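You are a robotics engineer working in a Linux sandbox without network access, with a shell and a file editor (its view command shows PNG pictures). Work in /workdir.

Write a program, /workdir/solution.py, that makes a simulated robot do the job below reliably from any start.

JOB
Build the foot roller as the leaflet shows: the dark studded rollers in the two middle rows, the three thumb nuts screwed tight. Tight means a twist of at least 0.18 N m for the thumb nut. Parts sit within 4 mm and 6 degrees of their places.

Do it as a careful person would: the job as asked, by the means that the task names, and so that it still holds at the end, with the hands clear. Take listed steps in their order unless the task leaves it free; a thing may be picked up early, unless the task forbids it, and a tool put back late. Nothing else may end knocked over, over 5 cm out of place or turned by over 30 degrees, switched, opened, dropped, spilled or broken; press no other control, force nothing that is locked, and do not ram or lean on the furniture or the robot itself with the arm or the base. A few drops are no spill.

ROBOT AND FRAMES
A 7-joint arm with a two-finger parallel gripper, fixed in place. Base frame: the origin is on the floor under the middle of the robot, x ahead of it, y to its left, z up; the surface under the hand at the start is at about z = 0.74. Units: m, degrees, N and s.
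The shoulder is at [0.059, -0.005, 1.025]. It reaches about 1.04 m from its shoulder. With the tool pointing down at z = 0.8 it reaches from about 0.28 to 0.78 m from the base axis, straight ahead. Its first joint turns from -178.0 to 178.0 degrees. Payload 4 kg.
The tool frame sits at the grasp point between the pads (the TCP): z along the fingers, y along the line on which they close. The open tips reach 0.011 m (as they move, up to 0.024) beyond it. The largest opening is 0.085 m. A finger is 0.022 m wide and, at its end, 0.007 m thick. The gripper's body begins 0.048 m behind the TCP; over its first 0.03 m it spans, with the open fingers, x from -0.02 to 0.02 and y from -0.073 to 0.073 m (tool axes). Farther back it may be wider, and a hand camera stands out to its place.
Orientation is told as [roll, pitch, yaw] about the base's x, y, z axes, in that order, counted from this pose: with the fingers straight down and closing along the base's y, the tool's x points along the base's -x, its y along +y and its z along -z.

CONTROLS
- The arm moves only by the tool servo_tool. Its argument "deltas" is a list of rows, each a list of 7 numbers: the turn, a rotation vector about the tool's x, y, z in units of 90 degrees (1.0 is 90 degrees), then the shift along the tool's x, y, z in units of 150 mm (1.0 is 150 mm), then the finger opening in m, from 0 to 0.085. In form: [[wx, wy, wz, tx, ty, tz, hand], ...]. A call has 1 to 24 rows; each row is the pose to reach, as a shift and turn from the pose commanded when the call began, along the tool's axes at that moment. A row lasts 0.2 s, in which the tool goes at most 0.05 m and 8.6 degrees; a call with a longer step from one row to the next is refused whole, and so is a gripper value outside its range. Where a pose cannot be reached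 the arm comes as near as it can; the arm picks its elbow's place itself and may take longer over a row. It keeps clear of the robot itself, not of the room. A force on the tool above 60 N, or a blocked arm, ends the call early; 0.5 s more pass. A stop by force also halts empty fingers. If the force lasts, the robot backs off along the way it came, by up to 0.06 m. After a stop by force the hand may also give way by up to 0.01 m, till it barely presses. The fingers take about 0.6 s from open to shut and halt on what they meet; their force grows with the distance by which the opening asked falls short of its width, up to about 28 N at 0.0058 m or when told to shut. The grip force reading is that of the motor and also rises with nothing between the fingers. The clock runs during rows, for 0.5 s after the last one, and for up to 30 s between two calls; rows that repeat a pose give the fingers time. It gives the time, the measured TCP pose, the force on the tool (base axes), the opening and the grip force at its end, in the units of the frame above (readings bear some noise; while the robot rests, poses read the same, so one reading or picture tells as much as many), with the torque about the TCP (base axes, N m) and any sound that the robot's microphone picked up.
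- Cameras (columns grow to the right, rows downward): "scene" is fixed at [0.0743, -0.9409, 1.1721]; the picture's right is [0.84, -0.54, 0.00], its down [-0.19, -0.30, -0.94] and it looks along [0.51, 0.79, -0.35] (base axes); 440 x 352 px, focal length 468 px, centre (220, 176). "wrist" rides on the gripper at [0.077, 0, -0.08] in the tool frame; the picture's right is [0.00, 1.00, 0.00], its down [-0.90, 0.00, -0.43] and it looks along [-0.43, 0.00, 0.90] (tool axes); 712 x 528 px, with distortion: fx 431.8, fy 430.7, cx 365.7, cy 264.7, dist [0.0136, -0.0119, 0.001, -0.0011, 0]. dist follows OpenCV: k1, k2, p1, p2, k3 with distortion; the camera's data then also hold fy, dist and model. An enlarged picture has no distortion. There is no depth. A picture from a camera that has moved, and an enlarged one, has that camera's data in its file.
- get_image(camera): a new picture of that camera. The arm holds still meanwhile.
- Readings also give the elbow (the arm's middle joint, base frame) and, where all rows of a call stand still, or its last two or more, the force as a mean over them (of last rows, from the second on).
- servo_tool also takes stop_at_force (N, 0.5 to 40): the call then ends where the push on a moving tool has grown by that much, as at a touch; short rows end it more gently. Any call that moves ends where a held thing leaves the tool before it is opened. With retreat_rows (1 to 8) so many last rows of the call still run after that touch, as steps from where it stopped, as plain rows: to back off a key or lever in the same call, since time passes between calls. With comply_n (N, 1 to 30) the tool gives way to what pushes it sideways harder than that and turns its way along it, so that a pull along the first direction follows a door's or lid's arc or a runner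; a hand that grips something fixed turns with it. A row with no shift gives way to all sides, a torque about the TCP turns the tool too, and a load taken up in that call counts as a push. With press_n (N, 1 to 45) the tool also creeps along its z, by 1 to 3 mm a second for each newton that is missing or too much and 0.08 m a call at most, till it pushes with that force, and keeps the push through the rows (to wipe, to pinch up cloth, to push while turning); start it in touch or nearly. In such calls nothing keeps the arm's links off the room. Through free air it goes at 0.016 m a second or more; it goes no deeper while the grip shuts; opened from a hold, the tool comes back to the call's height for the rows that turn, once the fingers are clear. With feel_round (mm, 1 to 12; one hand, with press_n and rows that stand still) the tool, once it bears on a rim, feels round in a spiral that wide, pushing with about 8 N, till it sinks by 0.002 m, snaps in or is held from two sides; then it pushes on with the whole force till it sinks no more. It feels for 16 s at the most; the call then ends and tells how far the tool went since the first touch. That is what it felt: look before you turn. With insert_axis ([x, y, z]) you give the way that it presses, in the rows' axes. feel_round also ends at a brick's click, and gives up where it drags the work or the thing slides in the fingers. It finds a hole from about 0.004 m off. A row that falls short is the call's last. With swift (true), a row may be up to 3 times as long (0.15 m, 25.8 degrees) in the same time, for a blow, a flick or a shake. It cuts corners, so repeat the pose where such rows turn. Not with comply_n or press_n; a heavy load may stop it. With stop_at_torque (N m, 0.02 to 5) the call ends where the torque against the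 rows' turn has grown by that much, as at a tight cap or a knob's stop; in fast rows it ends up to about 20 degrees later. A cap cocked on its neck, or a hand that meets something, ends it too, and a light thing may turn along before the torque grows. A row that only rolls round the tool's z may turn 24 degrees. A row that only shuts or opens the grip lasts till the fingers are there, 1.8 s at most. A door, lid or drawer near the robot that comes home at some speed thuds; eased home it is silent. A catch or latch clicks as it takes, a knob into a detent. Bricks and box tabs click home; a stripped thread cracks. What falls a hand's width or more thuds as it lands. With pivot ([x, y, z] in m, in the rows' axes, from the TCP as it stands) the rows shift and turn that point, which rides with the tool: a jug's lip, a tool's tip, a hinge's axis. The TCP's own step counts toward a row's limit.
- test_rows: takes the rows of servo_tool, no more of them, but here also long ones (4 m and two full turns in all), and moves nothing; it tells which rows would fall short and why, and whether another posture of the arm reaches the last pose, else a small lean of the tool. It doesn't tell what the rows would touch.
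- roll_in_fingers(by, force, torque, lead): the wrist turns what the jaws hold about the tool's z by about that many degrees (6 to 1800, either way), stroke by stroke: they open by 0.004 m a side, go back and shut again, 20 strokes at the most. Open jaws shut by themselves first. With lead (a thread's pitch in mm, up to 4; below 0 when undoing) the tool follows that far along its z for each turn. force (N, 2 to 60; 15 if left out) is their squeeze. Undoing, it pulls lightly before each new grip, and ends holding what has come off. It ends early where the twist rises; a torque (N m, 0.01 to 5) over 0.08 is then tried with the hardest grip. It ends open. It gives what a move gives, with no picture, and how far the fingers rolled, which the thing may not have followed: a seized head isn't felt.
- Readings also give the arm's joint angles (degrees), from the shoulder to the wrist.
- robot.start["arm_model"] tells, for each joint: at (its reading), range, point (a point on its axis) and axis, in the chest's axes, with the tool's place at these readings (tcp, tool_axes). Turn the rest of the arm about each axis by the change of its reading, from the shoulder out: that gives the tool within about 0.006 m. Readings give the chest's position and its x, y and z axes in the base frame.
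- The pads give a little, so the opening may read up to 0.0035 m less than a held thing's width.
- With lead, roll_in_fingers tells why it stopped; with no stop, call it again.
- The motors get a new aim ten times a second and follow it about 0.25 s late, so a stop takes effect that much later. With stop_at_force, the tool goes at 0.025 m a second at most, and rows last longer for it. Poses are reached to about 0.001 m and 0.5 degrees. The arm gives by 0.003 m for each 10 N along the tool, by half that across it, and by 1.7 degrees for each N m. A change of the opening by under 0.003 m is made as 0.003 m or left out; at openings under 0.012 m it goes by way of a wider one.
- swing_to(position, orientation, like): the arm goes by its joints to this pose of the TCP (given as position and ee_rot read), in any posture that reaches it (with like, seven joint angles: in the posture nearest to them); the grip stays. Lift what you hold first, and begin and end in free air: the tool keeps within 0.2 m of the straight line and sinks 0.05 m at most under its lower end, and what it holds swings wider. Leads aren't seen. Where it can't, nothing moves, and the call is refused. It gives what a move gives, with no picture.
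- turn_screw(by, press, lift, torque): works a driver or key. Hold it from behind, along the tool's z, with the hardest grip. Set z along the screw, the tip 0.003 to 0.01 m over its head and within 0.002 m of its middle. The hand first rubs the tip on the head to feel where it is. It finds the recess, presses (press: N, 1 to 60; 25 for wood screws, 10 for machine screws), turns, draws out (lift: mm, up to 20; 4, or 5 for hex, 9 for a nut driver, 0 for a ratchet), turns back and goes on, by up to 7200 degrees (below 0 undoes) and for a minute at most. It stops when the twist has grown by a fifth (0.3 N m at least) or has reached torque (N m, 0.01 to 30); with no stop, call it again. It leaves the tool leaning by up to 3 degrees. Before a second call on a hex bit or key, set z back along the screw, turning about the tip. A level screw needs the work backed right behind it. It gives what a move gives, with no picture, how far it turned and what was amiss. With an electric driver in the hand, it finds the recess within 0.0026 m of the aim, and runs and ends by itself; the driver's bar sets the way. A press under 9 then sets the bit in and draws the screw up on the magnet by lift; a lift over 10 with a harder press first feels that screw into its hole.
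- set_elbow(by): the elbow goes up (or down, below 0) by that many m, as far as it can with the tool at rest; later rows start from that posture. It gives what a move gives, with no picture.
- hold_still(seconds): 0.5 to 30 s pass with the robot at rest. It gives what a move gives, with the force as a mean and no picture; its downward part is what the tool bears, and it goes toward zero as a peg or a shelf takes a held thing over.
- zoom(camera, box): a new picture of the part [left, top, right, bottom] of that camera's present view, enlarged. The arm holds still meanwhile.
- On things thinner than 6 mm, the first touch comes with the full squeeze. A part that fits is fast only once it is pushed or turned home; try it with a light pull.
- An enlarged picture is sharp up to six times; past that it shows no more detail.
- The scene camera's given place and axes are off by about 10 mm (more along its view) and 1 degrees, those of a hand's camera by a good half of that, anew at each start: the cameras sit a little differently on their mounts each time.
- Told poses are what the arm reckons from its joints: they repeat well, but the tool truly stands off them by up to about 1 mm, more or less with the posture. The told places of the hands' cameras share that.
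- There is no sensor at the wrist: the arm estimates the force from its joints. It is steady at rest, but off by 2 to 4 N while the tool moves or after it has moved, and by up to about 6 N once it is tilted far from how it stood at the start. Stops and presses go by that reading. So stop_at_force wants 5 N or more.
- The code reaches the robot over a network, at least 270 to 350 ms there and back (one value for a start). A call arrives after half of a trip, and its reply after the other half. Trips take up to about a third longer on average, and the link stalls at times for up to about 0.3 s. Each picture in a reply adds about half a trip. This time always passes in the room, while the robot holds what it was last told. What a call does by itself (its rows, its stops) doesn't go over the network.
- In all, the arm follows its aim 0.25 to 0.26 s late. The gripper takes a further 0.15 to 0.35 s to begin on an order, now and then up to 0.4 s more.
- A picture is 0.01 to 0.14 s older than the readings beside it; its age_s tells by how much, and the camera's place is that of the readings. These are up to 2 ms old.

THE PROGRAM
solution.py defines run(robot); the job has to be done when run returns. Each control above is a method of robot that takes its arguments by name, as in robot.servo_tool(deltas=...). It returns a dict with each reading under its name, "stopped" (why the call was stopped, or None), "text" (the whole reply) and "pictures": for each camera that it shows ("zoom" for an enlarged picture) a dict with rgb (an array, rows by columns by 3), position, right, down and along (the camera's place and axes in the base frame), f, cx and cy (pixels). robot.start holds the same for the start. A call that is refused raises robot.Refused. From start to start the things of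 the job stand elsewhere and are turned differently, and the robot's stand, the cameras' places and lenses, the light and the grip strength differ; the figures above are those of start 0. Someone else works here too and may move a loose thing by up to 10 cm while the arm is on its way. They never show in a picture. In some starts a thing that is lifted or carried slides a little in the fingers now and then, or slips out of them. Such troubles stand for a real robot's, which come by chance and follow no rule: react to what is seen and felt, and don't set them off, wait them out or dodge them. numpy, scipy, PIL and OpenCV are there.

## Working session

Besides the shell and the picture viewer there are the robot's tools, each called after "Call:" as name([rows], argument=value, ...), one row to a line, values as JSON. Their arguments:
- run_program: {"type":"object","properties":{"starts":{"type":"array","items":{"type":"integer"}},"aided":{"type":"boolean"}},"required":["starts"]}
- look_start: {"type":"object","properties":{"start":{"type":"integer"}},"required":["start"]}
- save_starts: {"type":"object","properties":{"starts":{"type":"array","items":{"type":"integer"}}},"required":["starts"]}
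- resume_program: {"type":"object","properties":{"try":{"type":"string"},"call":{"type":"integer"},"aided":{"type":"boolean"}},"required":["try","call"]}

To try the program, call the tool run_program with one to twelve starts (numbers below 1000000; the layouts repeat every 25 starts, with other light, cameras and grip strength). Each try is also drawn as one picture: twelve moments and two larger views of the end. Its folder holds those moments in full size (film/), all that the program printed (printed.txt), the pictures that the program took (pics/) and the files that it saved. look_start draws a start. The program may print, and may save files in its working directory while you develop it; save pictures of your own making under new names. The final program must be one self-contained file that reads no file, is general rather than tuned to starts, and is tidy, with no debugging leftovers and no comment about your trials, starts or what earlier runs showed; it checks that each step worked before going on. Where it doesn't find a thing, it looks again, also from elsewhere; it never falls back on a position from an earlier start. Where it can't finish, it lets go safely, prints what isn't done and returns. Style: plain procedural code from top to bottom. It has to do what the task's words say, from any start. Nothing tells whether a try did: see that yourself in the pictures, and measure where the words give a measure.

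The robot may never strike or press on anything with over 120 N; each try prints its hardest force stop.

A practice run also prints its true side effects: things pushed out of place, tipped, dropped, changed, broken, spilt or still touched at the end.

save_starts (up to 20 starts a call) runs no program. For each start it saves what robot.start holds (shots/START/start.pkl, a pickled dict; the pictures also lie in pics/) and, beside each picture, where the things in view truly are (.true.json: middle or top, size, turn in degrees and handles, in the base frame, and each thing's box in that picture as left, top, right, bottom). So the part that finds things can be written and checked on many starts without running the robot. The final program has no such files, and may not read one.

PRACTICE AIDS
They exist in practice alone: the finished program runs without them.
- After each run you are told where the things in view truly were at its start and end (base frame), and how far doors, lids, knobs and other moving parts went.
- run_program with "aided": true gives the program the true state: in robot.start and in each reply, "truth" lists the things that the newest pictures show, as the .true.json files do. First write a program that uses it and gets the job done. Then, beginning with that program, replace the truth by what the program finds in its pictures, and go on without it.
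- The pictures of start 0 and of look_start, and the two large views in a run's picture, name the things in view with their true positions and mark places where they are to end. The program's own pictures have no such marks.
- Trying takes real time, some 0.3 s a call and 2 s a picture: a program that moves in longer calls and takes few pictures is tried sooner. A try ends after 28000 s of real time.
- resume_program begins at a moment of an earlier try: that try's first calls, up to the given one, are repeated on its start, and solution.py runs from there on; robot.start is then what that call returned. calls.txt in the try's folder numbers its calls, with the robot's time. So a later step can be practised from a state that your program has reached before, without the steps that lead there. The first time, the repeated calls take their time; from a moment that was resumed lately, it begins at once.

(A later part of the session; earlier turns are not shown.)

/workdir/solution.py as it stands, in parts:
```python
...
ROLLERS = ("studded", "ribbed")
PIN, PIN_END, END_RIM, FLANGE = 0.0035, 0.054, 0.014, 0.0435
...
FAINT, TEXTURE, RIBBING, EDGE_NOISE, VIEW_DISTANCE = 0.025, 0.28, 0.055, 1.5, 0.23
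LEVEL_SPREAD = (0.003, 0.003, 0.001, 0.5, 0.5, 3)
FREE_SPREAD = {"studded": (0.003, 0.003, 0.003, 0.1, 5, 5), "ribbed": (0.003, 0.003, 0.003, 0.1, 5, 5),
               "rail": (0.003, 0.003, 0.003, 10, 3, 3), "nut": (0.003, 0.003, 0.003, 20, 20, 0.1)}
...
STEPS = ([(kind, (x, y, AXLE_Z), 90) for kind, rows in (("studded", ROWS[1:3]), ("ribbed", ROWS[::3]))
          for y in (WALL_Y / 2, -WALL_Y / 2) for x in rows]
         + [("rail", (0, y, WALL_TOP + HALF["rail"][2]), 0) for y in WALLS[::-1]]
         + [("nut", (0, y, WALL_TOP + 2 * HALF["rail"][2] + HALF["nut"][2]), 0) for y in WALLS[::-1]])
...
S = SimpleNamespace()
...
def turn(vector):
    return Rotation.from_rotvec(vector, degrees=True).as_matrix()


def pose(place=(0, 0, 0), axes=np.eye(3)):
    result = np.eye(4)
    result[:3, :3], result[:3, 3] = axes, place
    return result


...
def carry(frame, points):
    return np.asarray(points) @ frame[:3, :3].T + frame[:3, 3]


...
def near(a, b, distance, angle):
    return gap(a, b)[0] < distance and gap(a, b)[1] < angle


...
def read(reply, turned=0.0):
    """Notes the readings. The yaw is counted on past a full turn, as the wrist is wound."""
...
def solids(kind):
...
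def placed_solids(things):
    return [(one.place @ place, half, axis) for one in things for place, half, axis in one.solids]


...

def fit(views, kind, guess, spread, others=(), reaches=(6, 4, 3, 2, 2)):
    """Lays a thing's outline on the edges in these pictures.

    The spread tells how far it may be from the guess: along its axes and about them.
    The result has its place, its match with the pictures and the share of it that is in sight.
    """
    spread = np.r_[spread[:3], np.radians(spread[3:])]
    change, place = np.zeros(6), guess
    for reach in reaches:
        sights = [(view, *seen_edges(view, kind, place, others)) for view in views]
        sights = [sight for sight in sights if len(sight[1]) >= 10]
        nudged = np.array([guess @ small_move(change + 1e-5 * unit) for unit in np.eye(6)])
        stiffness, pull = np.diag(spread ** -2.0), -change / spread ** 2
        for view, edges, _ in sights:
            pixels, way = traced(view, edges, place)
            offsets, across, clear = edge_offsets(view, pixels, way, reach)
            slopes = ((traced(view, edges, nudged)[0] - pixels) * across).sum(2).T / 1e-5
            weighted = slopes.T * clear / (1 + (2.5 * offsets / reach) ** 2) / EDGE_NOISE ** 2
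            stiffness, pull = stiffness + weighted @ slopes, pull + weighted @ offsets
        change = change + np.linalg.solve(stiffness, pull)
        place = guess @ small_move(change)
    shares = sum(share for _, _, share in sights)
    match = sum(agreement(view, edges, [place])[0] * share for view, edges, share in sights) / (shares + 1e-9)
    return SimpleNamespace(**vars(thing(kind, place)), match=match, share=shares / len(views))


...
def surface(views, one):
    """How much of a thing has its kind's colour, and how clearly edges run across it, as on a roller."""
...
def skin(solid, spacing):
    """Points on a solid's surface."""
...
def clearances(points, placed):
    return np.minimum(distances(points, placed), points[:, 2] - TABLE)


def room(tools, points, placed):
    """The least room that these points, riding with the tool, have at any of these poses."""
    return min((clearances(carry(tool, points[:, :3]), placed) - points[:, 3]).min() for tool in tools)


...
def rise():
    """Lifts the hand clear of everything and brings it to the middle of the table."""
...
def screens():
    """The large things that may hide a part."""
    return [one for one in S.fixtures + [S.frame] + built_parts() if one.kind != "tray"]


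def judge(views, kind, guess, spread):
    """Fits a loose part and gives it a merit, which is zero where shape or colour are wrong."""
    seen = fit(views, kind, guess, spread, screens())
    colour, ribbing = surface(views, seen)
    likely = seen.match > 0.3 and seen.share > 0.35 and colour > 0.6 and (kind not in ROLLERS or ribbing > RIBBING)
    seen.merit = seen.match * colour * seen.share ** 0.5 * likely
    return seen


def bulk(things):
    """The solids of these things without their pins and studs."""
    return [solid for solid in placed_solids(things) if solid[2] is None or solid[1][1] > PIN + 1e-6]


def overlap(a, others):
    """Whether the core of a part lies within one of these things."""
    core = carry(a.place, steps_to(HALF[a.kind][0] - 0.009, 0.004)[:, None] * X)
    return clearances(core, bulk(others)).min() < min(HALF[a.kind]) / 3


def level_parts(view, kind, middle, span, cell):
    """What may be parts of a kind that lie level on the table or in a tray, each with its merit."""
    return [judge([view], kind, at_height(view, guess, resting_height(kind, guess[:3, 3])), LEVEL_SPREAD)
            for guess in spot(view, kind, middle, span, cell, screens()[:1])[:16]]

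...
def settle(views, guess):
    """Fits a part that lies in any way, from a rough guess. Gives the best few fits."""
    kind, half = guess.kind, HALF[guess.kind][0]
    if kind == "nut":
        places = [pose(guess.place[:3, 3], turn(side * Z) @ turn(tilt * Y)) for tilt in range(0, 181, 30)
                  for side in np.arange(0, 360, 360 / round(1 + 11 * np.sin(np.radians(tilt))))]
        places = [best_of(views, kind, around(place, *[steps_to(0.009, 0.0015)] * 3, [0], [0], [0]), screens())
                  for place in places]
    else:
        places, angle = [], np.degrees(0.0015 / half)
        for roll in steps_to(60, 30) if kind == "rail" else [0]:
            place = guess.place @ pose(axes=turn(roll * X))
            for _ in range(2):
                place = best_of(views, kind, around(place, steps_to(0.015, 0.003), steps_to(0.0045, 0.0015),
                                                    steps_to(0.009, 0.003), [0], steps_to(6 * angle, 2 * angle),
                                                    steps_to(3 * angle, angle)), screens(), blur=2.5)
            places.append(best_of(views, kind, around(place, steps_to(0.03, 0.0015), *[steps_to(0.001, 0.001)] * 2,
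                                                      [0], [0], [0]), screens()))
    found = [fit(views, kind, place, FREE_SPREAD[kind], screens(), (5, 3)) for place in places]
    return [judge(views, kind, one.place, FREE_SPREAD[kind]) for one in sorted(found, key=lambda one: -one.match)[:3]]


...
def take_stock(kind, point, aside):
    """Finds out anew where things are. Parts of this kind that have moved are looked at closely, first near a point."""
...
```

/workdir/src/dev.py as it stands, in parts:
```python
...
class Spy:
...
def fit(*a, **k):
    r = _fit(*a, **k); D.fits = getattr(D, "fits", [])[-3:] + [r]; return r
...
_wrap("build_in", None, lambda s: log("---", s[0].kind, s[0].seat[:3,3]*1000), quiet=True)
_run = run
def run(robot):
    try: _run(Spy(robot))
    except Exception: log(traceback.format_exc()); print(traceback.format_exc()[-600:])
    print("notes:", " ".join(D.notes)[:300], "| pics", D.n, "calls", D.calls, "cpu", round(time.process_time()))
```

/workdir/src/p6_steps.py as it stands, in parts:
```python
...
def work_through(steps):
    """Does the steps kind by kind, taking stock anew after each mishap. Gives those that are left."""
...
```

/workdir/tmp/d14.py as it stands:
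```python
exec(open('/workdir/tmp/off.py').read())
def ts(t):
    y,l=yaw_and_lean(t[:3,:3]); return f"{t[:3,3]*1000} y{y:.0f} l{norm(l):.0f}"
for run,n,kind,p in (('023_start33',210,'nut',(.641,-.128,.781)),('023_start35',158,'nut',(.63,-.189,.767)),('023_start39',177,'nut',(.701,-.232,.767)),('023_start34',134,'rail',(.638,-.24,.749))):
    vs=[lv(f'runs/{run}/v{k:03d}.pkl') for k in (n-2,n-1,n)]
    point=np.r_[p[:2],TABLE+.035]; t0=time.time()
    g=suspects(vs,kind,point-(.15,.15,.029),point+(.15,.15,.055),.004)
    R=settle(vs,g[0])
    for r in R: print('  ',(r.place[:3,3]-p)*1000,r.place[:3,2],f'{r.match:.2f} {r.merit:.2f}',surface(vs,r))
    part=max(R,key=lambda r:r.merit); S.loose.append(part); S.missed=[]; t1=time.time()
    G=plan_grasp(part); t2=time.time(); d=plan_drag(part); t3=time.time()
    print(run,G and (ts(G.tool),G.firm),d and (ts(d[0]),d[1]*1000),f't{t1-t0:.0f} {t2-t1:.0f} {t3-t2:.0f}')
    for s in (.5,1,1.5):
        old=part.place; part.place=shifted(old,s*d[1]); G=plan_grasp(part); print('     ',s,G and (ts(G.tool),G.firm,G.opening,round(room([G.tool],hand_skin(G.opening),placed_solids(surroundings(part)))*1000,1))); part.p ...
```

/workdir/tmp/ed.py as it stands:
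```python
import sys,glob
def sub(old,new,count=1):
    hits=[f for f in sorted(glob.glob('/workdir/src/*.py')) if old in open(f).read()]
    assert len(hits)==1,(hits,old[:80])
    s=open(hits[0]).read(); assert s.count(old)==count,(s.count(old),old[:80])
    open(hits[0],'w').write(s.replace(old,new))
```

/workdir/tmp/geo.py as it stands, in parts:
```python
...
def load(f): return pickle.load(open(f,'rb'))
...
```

```bash
cd /workdir; cat > tmp/e.py <<'EOF'
exec(open('/workdir/tmp/ed.py').read())
sub('''def judge(views, kind, guess, spread):
    """Fits a loose part and gives it a merit, which is zero where shape or colour are wrong."""
    seen = fit(views, kind, guess, spread, screens())
    colour, ribbing = surface(views, seen)
    likely = seen.match > 0.3 and seen.share > 0.35 and colour > 0.6 and (kind not in ROLLERS or ribbing > RIBBING)
    seen.merit = seen.match * colour * seen.share ** 0.5 * likely
    return seen


def bulk(things):
    """The solids of these things without their pins and studs."""
    return [solid for solid in placed_solids(things) if solid[2] is None or solid[1][1] > PIN + 1e-6]
''','''def bulk(things):
    """The solids of these things without their pins and studs."""
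    return [solid for solid in placed_solids(things) if solid[2] is None or solid[1][1] > PIN + 1e-6]


def judge(views, kind, guess, spread, reaches=REACHES):
    """Fits a loose part and scores it by shape, colour and room. Its merit is that score, or zero if it is unlikely."""
    seen = fit(views, kind, guess, spread, screens(), reaches)
    colour, ribbing = surface(views, seen)
    sunk = -clearances(carry(seen.place, skin(seen.solids[0], 0.006)), bulk(screens())).min()
    seen.score = seen.match * colour * seen.share ** 0.5 / (1 + (max(0, sunk - 0.002) / 0.006) ** 2)
    likely = seen.match > 0.3 and seen.share > 0.35 and colour > 0.6 and (kind not in ROLLERS or ribbing > RIBBING)
    seen.merit = seen.score * likely
    return seen
''')
sub('others=(), reaches=(6, 4, 3, 2, 2)):','others=(), reaches=REACHES):')
sub('LEVEL_SPREAD = (0.003','REACHES = (6, 4, 3, 2, 2)\nLEVEL_SPREAD = (0.003')
sub('''    found = [fit(views, kind, place, FREE_SPREAD[kind], screens(), (5, 3)) for place in places]
    return [judge(views, kind, one.place, FREE_SPREAD[kind]) for one in sorted(found, key=lambda one: -one.match)[:3]]''','''    found = [judge(views, kind, place, FREE_SPREAD[kind], (5, 3)) for place in places]
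    return [judge(views, kind, one.place, FREE_SPREAD[kind]) for one in sorted(found, key=lambda one: -one.score)[:4]]''')
sub('''_run = run
def run(robot):
    try: _run(Spy(robot))''','''_run = run
def _resume(robot):
    p = pickle.load(open(RESUME, "rb")); vars(S).update(p["state"]); S.robot = robot; S.undone = []; S.missed = []
    read(robot.hold_still(seconds=0.5))
    steps = [SimpleNamespace(kind=kind, seat=pose(place, turn(yaw * Z))) for kind, place, yaw in STEPS]
    steps = [s for s in steps if not any(b.kind == s.kind and near(b.seat, s.seat, 0.001, 1) for b in S.built)]
    S.held = None
    take_stock(steps[0].kind, S.tool[:3, 3], 0)
    if globals().get("ONLY_KIND"): steps = [s for s in steps if s.kind == steps[0].kind]
    print("left:", [s.kind for s in work_through(steps)], S.undone); rise()
def run(robot):
    try: (_resume if "RESUME" in globals() else _run)(Spy(robot))''')
EOF
python tmp/e.py; OMP_NUM_THREADS=1 python tmp/d14.py | grep -v "^      "
cat > tmp/res.sh <<'EOF'
#!/bin/bash
# res.sh run view [extra]: builds a solution that resumes after that view; prints the call number
cd /workdir; echo "RESUME = '/workdir/runs/$1/v$(printf %03d $2).pkl'; ONLY_KIND = True" > tmp/resume.py
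cat src/p[0-9]*.py $3 tmp/resume.py src/dev.py > solution.py
grep get_image runs/$1/calls.txt | sed -n "$2p"
EOF
chmod +x tmp/res.sh; tmp/res.sh 023_start35 158
```

```text
   [ 0.54 -0.16  0.36] [-0.43  0.04  0.9 ] 0.65 0.51 [0.97 0.14]
   [ 0.42 -0.23  0.73] [-0.25  0.    0.97] 0.57 0.44 [0.97 0.14]
   [-0.37  0.24  0.86] [ 0.37 -0.38  0.85] 0.50 0.45 [0.97 0.13]
   [ 0.43 -0.08  0.74] [-0.32 -0.13  0.94] 0.56 0.42 [0.96 0.13]
023_start33 None ('[ 649.53 -129.65  822.6 ] y82 l0', array([ -3.06, -21.79,   0.  ])) t11 7 1
   [ 0.65 -0.8   1.69] [1.   0.   0.05] 0.42 0.37 [0.96 0.42]
   [ 3.91 -1.28  2.73] [-1.   -0.01 -0.  ] 0.31 0.27 [0.94 0.35]
   [ 4.31 -0.47 -1.76] [-0.51 -0.3   0.8 ] 0.42 0.21 [0.82 0.27]
   [ 2.09 -1.27 -2.88] [0.06 0.05 1.  ] 0.34 0.21 [0.82 0.23]
023_start35 None ('[ 631.75 -191.63  809.63] y88 l0', array([ 0.77, 21.99,  0.  ])) t10 3 1
   [0.8  2.34 0.79] [ 1.   -0.01  0.07] 0.51 0.46 [0.95 0.35]
   [3.92 2.33 1.43] [-1.   -0.03 -0.03] 0.39 0.36 [0.99 0.33]
   [-0.75  2.14  2.05] [ 0.46 -0.04  0.89] 0.34 0.22 [0.83 0.23]
   [ 0.42  2.7  -1.87] [ 0.25 -0.43  0.87] 0.32 0.21 [0.89 0.21]
023_start39 None ('[ 699.65 -227.62  808.74] y86 l0', array([ -1.53, -21.95,   0.  ])) t10 2 1
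   [0.9  1.07 3.07] [ 0.05 -0.99 -0.16] 0.77 0.63 [0.96 0.04]
   [-0.34 -1.83 14.77] [-0.04  0.92  0.4 ] 0.57 0.52 [1.   0.05]
   [-0.02 -4.69 14.5 ] [-0.02 -0.81  0.58] 0.47 0.42 [0.96 0.04]
   [-0.44  0.21  5.61] [ 0.04 -0.08  1.  ] 0.47 0.42 [0.96 0.04]
023_start34 None ('[ 639.61 -247.07  788.07] y-174 l10', array([-66.24,  -6.96,   0.  ])) t16 0 3
1032 2305.9 s get_image
```

Call:
resume_program(try="023_start35", call=1032, aided=true)

```text
start 35: the program ran to its end; ended at 4268 s after 794 calls; force stops 0; side effects: none; picture: runs/024_start35/film.png
truly, at the start (base frame, m): foot roller frame middle [0.635, -0.098, 0.774], turned -93.0 degrees; ribbed roller middle [0.563, 0.257, 0.762], turned -91.0 degrees; ribbed roller middle [0.623, 0.127, 0.762], turned -91.0 degrees; studded roller middle [0.56, 0.129, 0.762], turned -91.0 degrees; studded roller middle [0.688, 0.254, 0.762], turned -91.0 degrees; studded roller middle [0.685, 0.126, 0.762], turned -91.0 degrees; studded roller middle [0.747, 0.124, 0.762], turned -91.0 degrees; ribbed roller middle [0.625, 0.255, 0.762], turned -91.0 degrees; ribbed roller middle [0.75, 0.252, 0.762], turned -91.0 degrees; cover rail middle [0.644, -0.299, 0.762], turned -91.0 degrees; cover rail middle [0.642, -0.351, 0.762], turned -91.0 degrees; cover rail middle [0.641, -0.403, 0.762], turned -91.0 degrees; thumb nut middle [0.523, -0.48, 0.754], turned -116.0 degrees; thumb nut middle [0.414, -0.229, 0.748], turned -9.0 degrees; thumb nut middle [0.872, -0.44, 0.748], turned -51.0 degrees; cover rail tray middle [0.641, -0.389, 0.748], turned -91.0 degrees
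truly, at the end (base frame, m): foot roller frame middle [0.635, -0.098, 0.774], turned -93.0 degrees; ribbed roller middle [0.553, -0.152, 0.773], turned -93.0 degrees; ribbed roller middle [0.561, -0.035, 0.773], turned -93.0 degrees; studded roller middle [0.613, -0.038, 0.773], turned -93.0 degrees; studded roller middle [0.658, -0.159, 0.773], turned -93.0 degrees; studded roller middle [0.665, -0.041, 0.773], turned -94.0 degrees; studded roller middle [0.605, -0.156, 0.773], turned -93.0 degrees; ribbed roller middle [0.71, -0.163, 0.773], turned -94.0 degrees; ribbed roller middle [0.717, -0.044, 0.773], turned -93.0 degrees; cover rail middle [0.643, 0.02, 0.789], turned -94.0 degrees; cover rail middle [0.634, -0.098, 0.789], turned -93.0 degrees; cover rail middle [0.628, -0.217, 0.789], turned -94.0 degrees; thumb nut middle [0.63, -0.185, 0.767], turned -93.0 degrees; thumb nut middle [0.642, 0.02, 0.807], turned -33.0 degrees; thumb nut middle [0.635, -0.098, 0.807], turned -74.0 degrees; foot roller leaflet middle [0.881, -0.105, 0.873], turned -91.0 degrees
left: ['nut'] []
notes: plan_grasp@37 plan_grasp@100 plan_grasp@148 plan_grasp@198 plan_grasp@248 plan_grasp@298 plan_grasp@348 plan_grasp@398 plan_grasp@445 plan_grasp@495 plan_grasp@545 plan_grasp@595 plan_grasp@645 plan_grasp@695 plan_grasp@745 | pics 154 calls 794 cpu 257
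```

```bash
cd /workdir; ls; ls src tmp | head -80; wc -l src/*.py; cat tmp/build.sh; cat tmp/res.sh; cat tmp/lg.sh
```

```text
pics
runs
shots
solution.py
src
src_v1
start0
tmp
src:
c1.py
dev.py
e1.py
e2.py
e3.py
e4.py
e5.py
explib.py
p1_base.py
p2_shapes.py
p3_see.py
p4_room.py
p5_find.py
p6_steps.py
stress.py
stress2.py

tmp:
a.png
b.png
ba0.py
build.sh
col.py
cs0.pkl
cs1.pkl
d1.py
d10.py
d11.py
d12.py
d13.py
d14.py
d2.py
d3.py
d4.py
d5.py
d6.py
d7.py
d8.py
d9.py
e.py
ed.py
ef.py
ev.sh
f1.py
f2.py
fit0.py
geo.py
lay.py
lf.py
lg.sh
mont.py
mounts.pkl
nuts.py
o1.txt
o2.txt
off.py
outl.py
r1.py
res.sh
resume.py
scenes.png
slips.py
t1.py
t2.py
t3.py
t4.py
t5.py
t6.py
t7.py
t8.py
t9.py
wrists.png
   17 src/c1.py
   88 src/dev.py
   22 src/e1.py
   51 src/e2.py
   23 src/e3.py
   30 src/e4.py
   14 src/e5.py
   63 src/explib.py
  223 src/p1_base.py
  215 src/p2_shapes.py
  231 src/p3_see.py
  237 src/p4_room.py
  307 src/p5_find.py
  281 src/p6_steps.py
   25 src/stress.py
   14 src/stress2.py
 1841 total
#!/bin/bash
cd /workdir
if [ "$1" = final ]; then cat src/p[0-9]*.py > solution.py; else cat src/p[0-9]*.py $2 src/dev.py > solution.py; fi
python -c "import ast;ast.parse(open('solution.py').read())" && wc -l solution.py
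#!/bin/bash
# res.sh run view [extra]: builds a solution that resumes after that view; prints the call number
cd /workdir; echo "RESUME = '/workdir/runs/$1/v$(printf %03d $2).pkl'; ONLY_KIND = True" > tmp/resume.py
cat src/p[0-9]*.py $3 tmp/resume.py src/dev.py > solution.py
grep get_image runs/$1/calls.txt | sed -n "$2p"
#!/bin/bash
# lg.sh run from to
awk -v a=$2 -v b=$3 '{n=substr($0,2,index($0,"]")-2); split(n,x," "); if (x[1]+0>=a && x[1]+0<=b) print}' /workdir/runs/$1/log.txt | sed 's/  */ /g' | cut -c1-${4:-170}
```

```bash
cd /workdir; tmp/lg.sh 024_start35 30 150 200 | uniq | head -90
```

```text
[ 37 2377] examine None v10 at [ 633. -191.] -> nut[ 630.5 -189.9 768.5] ax[100. 2. 1.] zz0.01 m0.36/0.32 err [ 0.5 -0.9 1.5] (tilt 90 yaw -92.0) cpu9
[ 37 2377] take_stock None missing [0, 0, 0, 0] cpu12
[ 37 2377] --- nut [ 0. 0. 67.5]
[ 37 2377] plan_grasp None None 
[ 42 2399] see_again True v11 [ 872.3 -439.8 749.2] err [0.3 0.2 1.2] (tilt 0 yaw -51.0) tool [ 864.5 -435. 798.9] y153 l46 j[-17. 77. 42. 41. -69. 29. 35.] 
[ 58 2427] see_held True v12 slid [-0.2 0. -0.1 0. -0. 0. ] m 0.60/0.56 err [0.2 0.7 0.8] (tilt 0 yaw -51.0) 
[ 58 2427] see_frame True v12 [ 0.5 0.2 -0.2 -0.2 0.1 0.2] m 0.47/0.47 err [0.6 0.3 0.4] (tilt 0 yaw -94.0) 
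[ 63 2436] STOP servo_tool in row 10: the force on the tool c [0.6268, -0.0934, 0.8348] [1.2, 0.9, 1.0] 0.0257
[ 64 2437] press [-0.1, 1.1, 6.4] [0.6268, -0.0934, 0.8348]
[ 65 2438] insert True [626.8 -93.4 834.8] y153 l46 j[ 38. 52. 56. 123. -146. 26. 105.] off [-0.4 -0.1 1.1] 
[ 73 2457] see_frame True v13 [ 0.6 -0.7 0.4 0.2 -0.1 -0.2] m 0.48/0.48 err [ 1.1 -0.4 0.8] (tilt 0 yaw -93.0) 
[ 80 2517] roll: None 720.0 [0.6352, -0.0986, 0.8273] [0.13, 0.09, 0.06] 0.0383 
[ 85 2581] roll: None 720.0 [0.6348, -0.0981, 0.8285] [0.31, 0.03, 0.1] 0.0383 
[ 90 2645] roll: None 720.0 [0.6353, -0.0985, 0.8275] [0.14, -0.14, 0.22] 0.0383 
[ 92 2667] roll: the twist at the wrist rose to the torque asked for 1.0 [0.636, -0.0984, 0.8299] [0.28, 0.06, 0.02] 0.0383 
[ 97 2685] roll: the twist at the wrist rose to the torque asked for 1.0 [0.6355, -0.0986, 0.8295] [0.11, -0.12, 0.08] 0.0383 
[ 98 2687] tighten True 
[100 2688] see_frame True v14 [-0.2 -0.1 -0.2 -0.1 0.1 0.1] m 0.49/0.49 err [ 1. -0.5 0.6] (tilt 0 yaw -93.0) 
[100 2688] sits_right True [ 0.4 -0.3 1.5 -0.6 -0.2 -0. ] m 0.67 err [ 1. -0.6 0.6] (tilt 0 yaw -74.0) 
[100 2688] --- nut [ 0. -119. 67.5]
[100 2688] plan_grasp None None 
[100 2688] plan_drag [ 632.1 -191.7 809.4] y86 l0 way [ 1.5 21.9 0. ] 
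[110 2713] drag None [ 632.9 -169.9 834. ] y86 l0 
[110 2713] build_in None 
[110 2713] put_aside None [ 632.9 -169.9 834. ] y86 l0 
[139 2770] survey v21 missing [0, 0, 0, 1] least merit 0.00 
[148 2788] examine None v24 at [ 633. -191.] -> nut[ 630.5 -192.1 768.1] ax[100. 1. 2.] zz0.02 m0.41/0.35 err [ 0.5 -0.1 1.1] (tilt 90 yaw -93.0) cpu10
[148 2788] take_stock None missing [0, 0, 0, 0] cpu14
[148 2788] --- nut [ 0. -119. 67.5]
[148 2788] plan_grasp None None 
[148 2788] plan_drag [ 629. -190. 809.] y90 l0 way [ 0. 22. 0.] 
```

```bash
cd /workdir; cat src/p1_base.py src/p2_shapes.py
```

```text
"""Builds the foot roller: studded rollers, ribbed rollers, cover rails, thumb nuts.

Every part is found by fitting its outline to wrist pictures: where it lies, again just before it is
gripped, in the fingers above its place, and once more after it has been let go.
Lengths are in m and angles in degrees. A pose is a 4 x 4 matrix in the base frame.
"""
from functools import cache
from itertools import product
from types import SimpleNamespace

import cv2
import numpy as np
from numpy.linalg import inv, norm
from scipy import fft, ndimage
from scipy.optimize import least_squares
from scipy.spatial.transform import Rotation

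X, Y, Z = np.eye(3)

# The robot.
FINGERS_DOWN = np.diag([-1.0, 1.0, -1.0])
SHOULDER = np.array([0.06, 0.0, 1.025])
WRIST_TO_TCP, FULL_REACH, EASY_REACH, NEAREST_WRIST = 0.3095, 0.729, 0.69, 0.28
TIP, PAD, OPEN, FINGER_LINK = 0.024, 0.011, 0.085, 0.0575

# The frame: x runs along its three walls, z up from the table.
TABLE = 0.74
WALL_Y, WALL_HALF, WALL_END, WALL_TOP, FLOOR_TOP = 0.119, 0.012, 0.111, 0.039, 0.0148
WALLS, ROWS, HOLES = (-WALL_Y, 0.0, WALL_Y), (-0.078, -0.026, 0.026, 0.078), (-0.1, 0.0, 0.1)
NOTCH_HALF, NOTCH_MOUTH, NOTCH_BLIND, LIP_Z = 0.0046, 0.0062, 0.0148, 0.0378
AXLE_Z, DOWEL_TOP, STUD_TOP = 0.033, 0.049, 0.069

# The other things, each about its middle, with x along its length.
HALF = {"studded": (0.046, 0.016, 0.016), "ribbed": (0.046, 0.016, 0.016), "rail": (0.111, 0.009, 0.01),
        "nut": (0.013, 0.013, 0.0085), "frame": (WALL_END, WALL_Y + WALL_HALF, WALL_TOP)}
ROLLERS = ("studded", "ribbed")
PIN, PIN_END, END_RIM, FLANGE = 0.0035, 0.054, 0.014, 0.0435
RIB_PITCH, RIB_GROOVE, BEAD_PITCH, BEAD_GROOVE, BEAD_TOP = 0.01229, 0.003, 0.01215, 0.0014, 0.0156
BORE, BORE_Z = 0.0036, 0.0085
NUT_FACE, KNURL, KNURL_Z, COLLAR, COLLAR_Z = 0.0115, 0.0128, (-0.0037, 0.007), 0.0075, (-0.0085, -0.0055)
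TRAY_FLOOR, TRAY_CLEATS, TRAY_TOP, TRAY_RIM, CLEAT_X = 0.006, 0.012, 0.016, 0.005, 0.06
FOOT_X, FOOT_Y, BOARD_Z, BOARD_LENGTH, BOARD_LEAN = 0.0965, 0.21, 0.0085, 0.296, 30
NUT_TRAVEL, NUT_LEAD, SNUG_TORQUE, TIGHT_TORQUES = 0.006, 1.0, 0.15, (0.27, 0.24, 0.22, 0.2, 0.2, 0.19, 0.18, 0.18)

# Colours beside the table's: bounds of log(red / green), log(green / blue) and log(green).
TINTS = {"studded": ((0.04, -0.3, -3), (0.42, 0.25, -0.55)), "ribbed": ((-0.1, -0.03, -0.75), (0.1, 0.2, 1)),
         "rail": ((0.33, -0.4, -3), (2, 0.3, 1)), "nut": ((-0.1, 0.33, -1.3), (0.4, 3, 1)),
         "tray": ((-2, -0.02, -2), (-0.13, 0.4, 1)), "frame": ((0.05, 0.08, -1.2), (0.25, 0.33, 1))}
FAINT, TEXTURE, RIBBING, EDGE_NOISE, VIEW_DISTANCE = 0.025, 0.28, 0.055, 1.5, 0.23
REACHES = (6, 4, 3, 2, 2)
LEVEL_SPREAD = (0.003, 0.003, 0.001, 0.5, 0.5, 3)
FREE_SPREAD = {"studded": (0.003, 0.003, 0.003, 0.1, 5, 5), "ribbed": (0.003, 0.003, 0.003, 0.1, 5, 5),
               "rail": (0.003, 0.003, 0.003, 10, 3, 3), "nut": (0.003, 0.003, 0.003, 20, 20, 0.1)}

# How each part is taken: its width, the opening round it, how far below its middle the fingertips go, and the
# height over its seat to look from; then the leans of the hand along it and the shifts of the grip to choose from.
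ROLLER_GRIP = SimpleNamespace(width=0.031, opening=0.042, depth=0.006, hover=0.028, pitches=(0, 15, -15, 30, -30, 45),
                              alongs=(0, -0.012, 0.012, -0.024, 0.024, -0.036, 0.036), asides=(0, -0.003, 0.003),
                              highers=(0, 0.0015, 0.003, 0.0045))
RAIL_GRIP = SimpleNamespace(width=0.018, opening=0.029, depth=0.005, hover=0.04, pitches=(20, 10, 0, 30, 40, 50),
                            alongs=(0, -0.052, 0.052, -0.09, 0.09), asides=(0, -0.003, 0.003),
                            highers=(0, 0.003, 0.006, 0.009))
NUT_GRIP = SimpleNamespace(width=0.0256, opening=0.036, depth=0.004, hover=0.024, pitches=range(0, 68, 2),
                           alongs=(0, -0.004, 0.004, -0.007, 0.007), asides=(0, -0.004, 0.004, -0.012, 0.012),
                           highers=(0, 0.002, 0.0035, 0.005, 0.0066))
GRIPS = {"studded": ROLLER_GRIP, "ribbed": ROLLER_GRIP, "rail": RAIL_GRIP, "nut": NUT_GRIP}
LOOK_UP, PRESS, CARRY_Z, FIRM_LOSS, ATTEMPTS = 0.03, 0.003, TABLE + 0.085, 0.0062, 14

# The leaflet's steps: each part with its seat in the frame.
STEPS = ([(kind, (x, y, AXLE_Z), 90) for kind, rows in (("studded", ROWS[1:3]), ("ribbed", ROWS[::3]))
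          for y in (WALL_Y / 2, -WALL_Y / 2) for x in rows]
         + [("rail", (0, y, WALL_TOP + HALF["rail"][2]), 0) for y in WALLS[::-1]]
         + [("nut", (0, y, WALL_TOP + 2 * HALF["rail"][2] + HALF["nut"][2]), 0) for y in WALLS[::-1]])

# Where to look from: over the table (x, y, lean), and round the frame (x, y, z, yaw, lean, lean's heading).
OVERVIEW_Z = 1.05
OVERVIEW = [(0.56, -0.1, 32), (0.56, -0.45, 32), (0.66, -0.55, 50), (0.56, 0.25, 32),
            (0.36, 0.25, 25), (0.36, -0.1, 25), (0.36, -0.45, 25)]
ASIDES = (0.0, 0.08, -0.08)
WORK_SPACE = np.array([[0.15, -0.8, TABLE + 0.009], [1.05, 0.65, TABLE + 0.08]])
FRAME_VIEWS = [(0, 0, 0.19, 180, 0, 0), (0, -0.03, 0.16, 90, 25, -90), (0, 0, 0.16, 180, 25, 0),
               (0, 0.03, 0.16, 270, 25, 90)]

S = SimpleNamespace()


# ---------------------------------------------------------------- poses

def turn(vector):
    return Rotation.from_rotvec(vector, degrees=True).as_matrix()


def pose(place=(0, 0, 0), axes=np.eye(3)):
    result = np.eye(4)
    result[:3, :3], result[:3, 3] = axes, place
    return result


def small_move(change):
    """The pose for a shift followed by a rotation vector in radians."""
    return pose(change[:3], cv2.Rodrigues(np.array(change[3:], float))[0])


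def carry(frame, points):
    return np.asarray(points) @ frame[:3, :3].T + frame[:3, 3]


def shifted(frame, by):
    return pose(frame[:3, 3] + by, frame[:3, :3])


def gap(a, b):
    """Distance and angle between two poses."""
    return norm(a[:3, 3] - b[:3, 3]), np.degrees(Rotation.from_matrix(a[:3, :3].T @ b[:3, :3]).magnitude())


def near(a, b, distance, angle):
    return gap(a, b)[0] < distance and gap(a, b)[1] < angle


def heading(vector):
    return np.degrees(np.arctan2(vector[..., 1], vector[..., 0]))


def nearest_angle(angle, to):
    return to + (angle - to + 180) % 360 - 180


def attitude(yaw, lean=0.0, toward=0.0):
    """Tool axes: turned by yaw, then with the fingers leaning toward a heading."""
    return turn(turn(toward * Z) @ -Y * lean) @ turn(yaw * Z) @ FINGERS_DOWN


def yaw_and_lean(axes):
    """Splits tool axes into a yaw and the rotation vector of their lean."""
    hinge = np.cross(-Z, axes[:, 2])
    lean = hinge / max(norm(hinge), 1e-9) * np.degrees(np.arctan2(norm(hinge), -axes[2, 2]))
    return heading((turn(-lean) @ axes @ FINGERS_DOWN)[:, 0]), lean


def easy_yaw(place):
    """The yaw at which the last joint stands in the middle of its range."""
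    return 180 + heading(place - SHOULDER)


def stretch(tool):
    """The wrist's distance from the shoulder, for one or many poses of the tool."""
    return norm(tool[..., :3, 3] - WRIST_TO_TCP * tool[..., :3, 2] - SHOULDER, axis=-1)


# ---------------------------------------------------------------- moving

def read(reply, turned=0.0):
    """Notes the readings. The yaw is counted on past a full turn, as the wrist is wound."""
    axes = Rotation.from_euler("xyz", reply["ee_rot"], degrees=True).as_matrix() @ FINGERS_DOWN
    S.tool = pose(reply["position"], axes)
    S.yaw = nearest_angle(yaw_and_lean(axes)[0], S.yaw + turned)
    S.width = reply["gripper_width"]
    S.joints = np.array(reply["joint angles"])
    return reply


def line_to(start, goal, yaw, step):
    """Poses on the straight way to the goal, turning within the last joint's range, and the yaw at the end."""
    lean = yaw_and_lean(start[:3, :3])[1]
    end_yaw, end_lean = yaw_and_lean(goal[:3, :3])
    end_yaw = nearest_angle(end_yaw, yaw if gap(start, goal)[1] < 20 else easy_yaw(goal[:3, 3]))
    count = int(np.ceil(0.01 + max(gap(start, goal)[0] / step, (abs(end_yaw - yaw) + norm(end_lean - lean)) / 7)))
    shares = np.arange(1, count + 1) / count
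    if count > 2:
        shares = np.r_[0.4, np.arange(1, count), count - 0.4, count] / count
    return [pose(start[:3, 3] + s * (goal[:3, 3] - start[:3, 3]),
                 turn(lean + s * (end_lean - lean)) @ attitude(yaw + s * (end_yaw - yaw))) for s in shares], end_yaw


def move(goal, step=0.04, touch=None):
    """Goes straight to the goal, or till a touch of that force. Tells whether nothing stopped it."""
    way = line_to(S.tool, goal, S.yaw, step)[0] + [goal]
    limit = {"stop_at_force": touch} if touch else {}
    aim = S.tool
    for first in range(0, len(way), 22):
        rows = []
        for row in way[first:first + 22]:
            delta = inv(aim) @ row
            rotation = Rotation.from_matrix(delta[:3, :3]).as_rotvec(degrees=True)
            rows.append(np.r_[rotation / 90, delta[:3, 3] / 0.15, S.opening].tolist())
        try:
            if read(S.robot.servo_tool(deltas=rows, **limit))["stopped"]:
                return False
        except S.robot.Refused:
            return False
        aim = row
    return True


def align(goal):
    """Goes to the goal and takes out what error is left."""
    for _ in range(4):
        distance, angle = gap(S.tool, goal)
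        if distance < 0.0004 and angle < 0.2:
            break
        if not move(goal, step=0.025):
            return False
    return gap(S.tool, goal)[0] < 0.002


def set_fingers(opening):
    if opening != S.opening:
        S.opening = float(opening)
        read(S.robot.servo_tool(deltas=[[0, 0, 0, 0, 0, 0, S.opening]]))


def swing(goal):
    """Goes to a goal high over the table with the elbow up and the wrist unwound."""
    like = [-heading(goal[:3, 3] - SHOULDER), 25, 0, 80, 0, 45, 0]
    orientation = Rotation.from_matrix(goal[:3, :3] @ FINGERS_DOWN).as_euler("xyz", degrees=True)
    try:
        reply = S.robot.swing_to(position=goal[:3, 3].tolist(), orientation=orientation.tolist(), like=like)
    except S.robot.Refused:
        move(goal)
    else:
        read(reply, easy_yaw(goal[:3, 3]) - S.yaw)


# ---------------------------------------------------------------- shapes

def thing(kind, place):
    return SimpleNamespace(kind=kind, place=place, solids=solids(kind))


def teeth():
    """The stretches of a wall between its notches."""
    cuts = [-WALL_END] + [row + side * NOTCH_MOUTH for row in ROWS for side in (-1, 1)] + [WALL_END]
    return list(zip(cuts[::2], cuts[1::2]))


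def box(xs, ys, zs, axis=None):
    """A solid between these bounds; with an axis, the cylinder within them."""
    bounds = np.sort([xs, ys, zs])
    return pose(bounds.mean(1)), (bounds[:, 1] - bounds[:, 0]) / 2, axis


def about(half, middle=0.0):
    return middle - half, middle + half


@cache
def solids(kind):
    if kind == "frame":
        found = [box(about(WALL_END), about(WALL_Y), (0, FLOOR_TOP))]
        for y in WALLS:
            found.append(box(about(WALL_END), about(WALL_HALF, y), (0, AXLE_Z - PIN)))
            found += [box(xs, about(WALL_HALF, y), (0, WALL_TOP)) for xs in teeth()]
            found += [box(about(0.003, x), about(0.003, y), (WALL_TOP, top), 2)
                      for x, top in zip(HOLES, (DOWEL_TOP, STUD_TOP, DOWEL_TOP))]
        return found
    if kind == "leaflet":
        board = pose([-FOOT_X, 0, BOARD_Z], turn(BOARD_LEAN * Y)) @ pose([0.005, 0, BOARD_LENGTH / 2])
        return [(board, np.array([0.005, FOOT_Y, BOARD_LENGTH / 2]), None),
                box(about(FOOT_X), about(FOOT_Y), (0, 0.002)), box((0, FOOT_X), about(FOOT_Y - 0.03), (0, 0.15))]
    x, y, z = HALF[kind]
    if kind in ROLLERS:
        return [box(about(x), about(y), about(z), 0), box(about(PIN_END), about(PIN), about(PIN), 0)]
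    return [box(about(x), about(y), about(z), 2 if kind == "nut" else None)]


def tray(place, x, y):
    """A tray of these half sizes, with the cleats that the rails lie on."""
    found = [box(about(x), about(y), (0, TRAY_FLOOR))]
    for side in (-1, 1):
        found += [box(about(0.005, side * CLEAT_X), about(y), (0, TRAY_CLEATS)),
                  box((side * x, side * (x - TRAY_RIM)), about(y), (0, TRAY_TOP)),
                  box(about(x), (side * y, side * (y - TRAY_RIM)), (0, TRAY_TOP))]
    return SimpleNamespace(kind="tray", place=place, solids=found, half=np.array([x, y]))


def link(start, end, half_width):
    """A bar of the finger's linkage between two pivots in the tool's y-z plane."""
    span = np.subtract(end, start)
    place = pose([0, *np.add(start, end) / 2], turn(heading(span) * X))
    return place, np.array([half_width, norm(span) / 2 + 0.005, 0.0065]), None


def finger_swing(opening):
    """The angle in radians of the links that carry the fingers, and how far the tips are then drawn back."""
    swung = np.arccos((opening / 2 - 0.0055) / FINGER_LINK)
    return swung, FINGER_LINK * (1 - np.sin(swung))


@cache
def finger_solids(opening):
    """The pads and the links that carry them, in the tool frame."""
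    swung, back = finger_swing(opening)
    y, z = opening / 2, -0.0205 - back
    elbow = np.array([0.0306, -0.0835]) + 0.0317 * np.array([np.cos(swung - 0.99), np.sin(swung - 0.99)])
    found = []
    for side in (-1, 1):
        flip = np.array([side, 1])
        knuckle, wrist = flip * (y + 0.0077, z), flip * (y + 0.0257, z - 0.0065)
        found += [box(about(PAD), (side * y, side * (y + 0.008)), (z + 0.028, TIP - back)),
                  box(about(PAD), (side * y, side * (y + 0.014)), (z, z + 0.028)),
                  link(knuckle, wrist, 0.014), link(wrist, flip * elbow, 0.009),
                  link(knuckle, flip * (0.0132, -0.0775), 0.0195)]
    return found


def hand_solids(opening):
    """The fingers, the palm, the wrist and what is fixed to it, in the tool frame."""
    return finger_solids(opening) + [
        box(about(0.02), about(0.058), (-0.095, -0.068)), box(about(0.038), about(0.038), (-0.17, -0.09), 2),
        box(about(0.047), about(0.047), (-0.36, -0.15), 2), box((0.055, 0.097), about(0.017), (-0.117, -0.073)),
        box((-0.054, -0.03), about(0.018), (-0.117, -0.077)), box((0.03, 0.076), about(0.046), (-0.167, -0.123))]


def placed_solids(things):
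    return [(one.place @ place, half, axis) for one in things for place, half, axis in one.solids]


def line(start, end, spacing=0.004):
    """Points along a straight edge, each with the edge's direction."""
    span = np.subtract(end, start)
    count = max(3, round(norm(span) / spacing))
    shares = (np.arange(count)[:, None] + 0.5) / count
    return np.hstack([start + shares * span, np.tile(span / norm(span), (count, 1))])


def arc(middle, u, v, radius, half_angle, count):
    angles = ((np.arange(count)[:, None] + 0.5) / count * 2 - 1) * half_angle
    return np.hstack([middle + radius * (np.cos(angles) * u + np.sin(angles) * v),
                      np.cos(angles) * v - np.sin(angles) * u])


def facing(axis, eye):
    """The eye's distance from an axis, the way toward it and the way across."""
    toward = eye - axis * (eye @ axis) + 1e-9
    return norm(toward), toward / norm(toward), np.cross(axis, toward / norm(toward))


def drum_edges(axis, ends, radius, eye, count):
    """What is seen of a cylinder: its two sides, the near rim, part of the far one."""
    distance, u, v = facing(axis, eye)
    limb = np.arccos(min(radius / distance, 1))
    edges = []
    for end, outward in zip(ends, (-1, 1)):
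        half_angle = np.pi if outward * (eye @ axis - end) > 0 else limb
        edges.append(arc(end * axis, u, v, radius, half_angle, round(count * half_angle / np.pi)))
    for side in (-1, 1) if limb > 0.5 else ():
        offset = radius * (np.cos(limb) * u + side * np.sin(limb) * v)
        edges.append(line(offset + ends[0] * axis, offset + ends[1] * axis, 0.003))
    return edges


def box_edges(half, eye, spacing):
    """The edges that bound a box as the eye sees it."""
    edges = []
    for (along, a, b), side_a, side_b in product(((0, 1, 2), (1, 2, 0), (2, 0, 1)), (-1, 1), (-1, 1)):
        if (side_a * eye[a] > half[a]) != (side_b * eye[b] > half[b]):
            x, y, z = np.diag(half)[[along, a, b]]
            edges.append(line(side_a * y + side_b * z - x, side_a * y + side_b * z + x, spacing))
    return edges


def roller_edges(kind, eye):
    """A roller's two wavy sides, its end rims and its pins."""
    end, crest, _ = HALF[kind]
    along = np.arange(-end, end + 1e-6, 0.00025)[:, None]
    if kind == "ribbed":
        radius = crest - RIB_GROOVE * abs(np.cos(np.pi * along / RIB_PITCH))
    else:
        radius = BEAD_TOP - BEAD_GROOVE * abs(np.sin(np.pi * along / BEAD_PITCH))
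    radius = np.where(abs(along) > FLANGE, np.interp(abs(along), (FLANGE, end), (crest, END_RIM)), radius)
    distance, u, v = facing(X, eye)
    angles = np.radians(np.arange(30, 150, 3))
    scale = distance / (max(distance, 2 * crest) - radius * np.cos(angles))
    xs = np.arange(-end + 0.001, end, 0.001)
    slots = np.rint((eye[0] + (along - eye[0]) * scale - xs[0]) / 0.001).astype(int).clip(-1, len(xs)) + 1
    width = np.zeros(len(xs) + 2)
    np.maximum.at(width, slots, radius * np.sin(angles) * scale)
    width, slope = width[1:-1, None], np.gradient(width[1:-1], 0.001)[:, None]
    edges = [np.hstack([xs[:, None] * X + side * width * v, (X + side * slope * v) / np.hypot(1, slope)])[::2]
             for side in (-1, 1)]
    for side in (-1, 1):
        edges.append(arc(side * end * X, u, v, END_RIM, np.pi, 32) if side * eye[0] > end
                     else arc(side * FLANGE * X, u, v, crest, 1.3, 16))
        pin = drum_edges(X, sorted([side * end, side * PIN_END]), PIN, eye, 8)
        edges += [pin[side > 0]] + pin[2:]
    return edges


@cache
def frame_edges():
    """The walls' top edges, their feet on the floor and the lips of their notches."""
    edges = []
    for y, side in product(WALLS, (-1, 1)):
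        face = y + side * WALL_HALF
        edges += [line([a + 0.001, face, WALL_TOP], [b - 0.001, face, WALL_TOP]) for a, b in teeth()]
        edges.append(line([side * WALL_END, y - WALL_HALF, WALL_TOP], [side * WALL_END, y + WALL_HALF, WALL_TOP]))
        if side * y > 0:
            continue
        edges.append(line([-WALL_END, face, FLOOR_TOP], [WALL_END, face, FLOOR_TOP], 0.01))
        back = face - side * NOTCH_BLIND if y else 0
        for row in ROWS:
            edges += [line([x, face, LIP_Z], [x, back, LIP_Z]) for x in about(NOTCH_HALF, row)]
            if y:
                edges.append(line([row - NOTCH_HALF, back, WALL_TOP], [row + NOTCH_HALF, back, WALL_TOP]))
    for x, side in product(about(WALL_END), (-1, 1)):
        edges.append(line([x, side * WALL_HALF, FLOOR_TOP], [x, side * (WALL_Y - WALL_HALF), FLOOR_TOP], 0.007))
    return edges


def outline(kind, eye):
    """Edge points with their directions, as seen from an eye; all in the thing's own frame."""
    if kind == "frame":
        edges = list(frame_edges())
        for part in S.built:
            own = outline(part.kind, carry(inv(part.seat), eye))[::1 if part.kind == "rail" else 4]
            edges.append(np.hstack([carry(part.seat, own[:, :3]), own[:, 3:] @ part.seat[:3, :3].T]))
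    elif kind in ROLLERS:
        edges = roller_edges(kind, eye)
    elif kind == "nut":
        edges = drum_edges(Z, KNURL_Z, KNURL, eye, 48)
        if eye[2] > 0.2 * norm(eye):
            edges[1] = arc(HALF[kind][2] * Z, X, Y, NUT_FACE, np.pi, 64)
        else:
            edges.append(drum_edges(Z, COLLAR_Z, COLLAR, eye, 32)[0])
        if eye[2] < -0.3 * norm(eye):
            edges.append(arc(COLLAR_Z[0] * Z, X, Y, BORE, np.pi, 24))
    elif kind == "rail":
        edges = box_edges(HALF[kind], eye, 0.004)
        edges += [arc(x * X + np.sign(eye[2]) * BORE_Z * Z, X, Y, BORE, np.pi, 16) for x in HOLES
                  if abs(eye[2]) > 0.6 * abs(eye[1])]
    else:
        slope = BOARD_LENGTH * turn(BOARD_LEAN * Y) @ Z
        edges = [line([-FOOT_X, -FOOT_Y, 0.002], [-FOOT_X, FOOT_Y, 0.002], 0.008)]
        for y in about(FOOT_Y):
            corner = np.array([-FOOT_X, y, BOARD_Z])
            edges += [line([-FOOT_X, y, 0.002], [FOOT_X, y, 0.002]), line(corner, corner + slope)]
    return np.vstack(edges)
```

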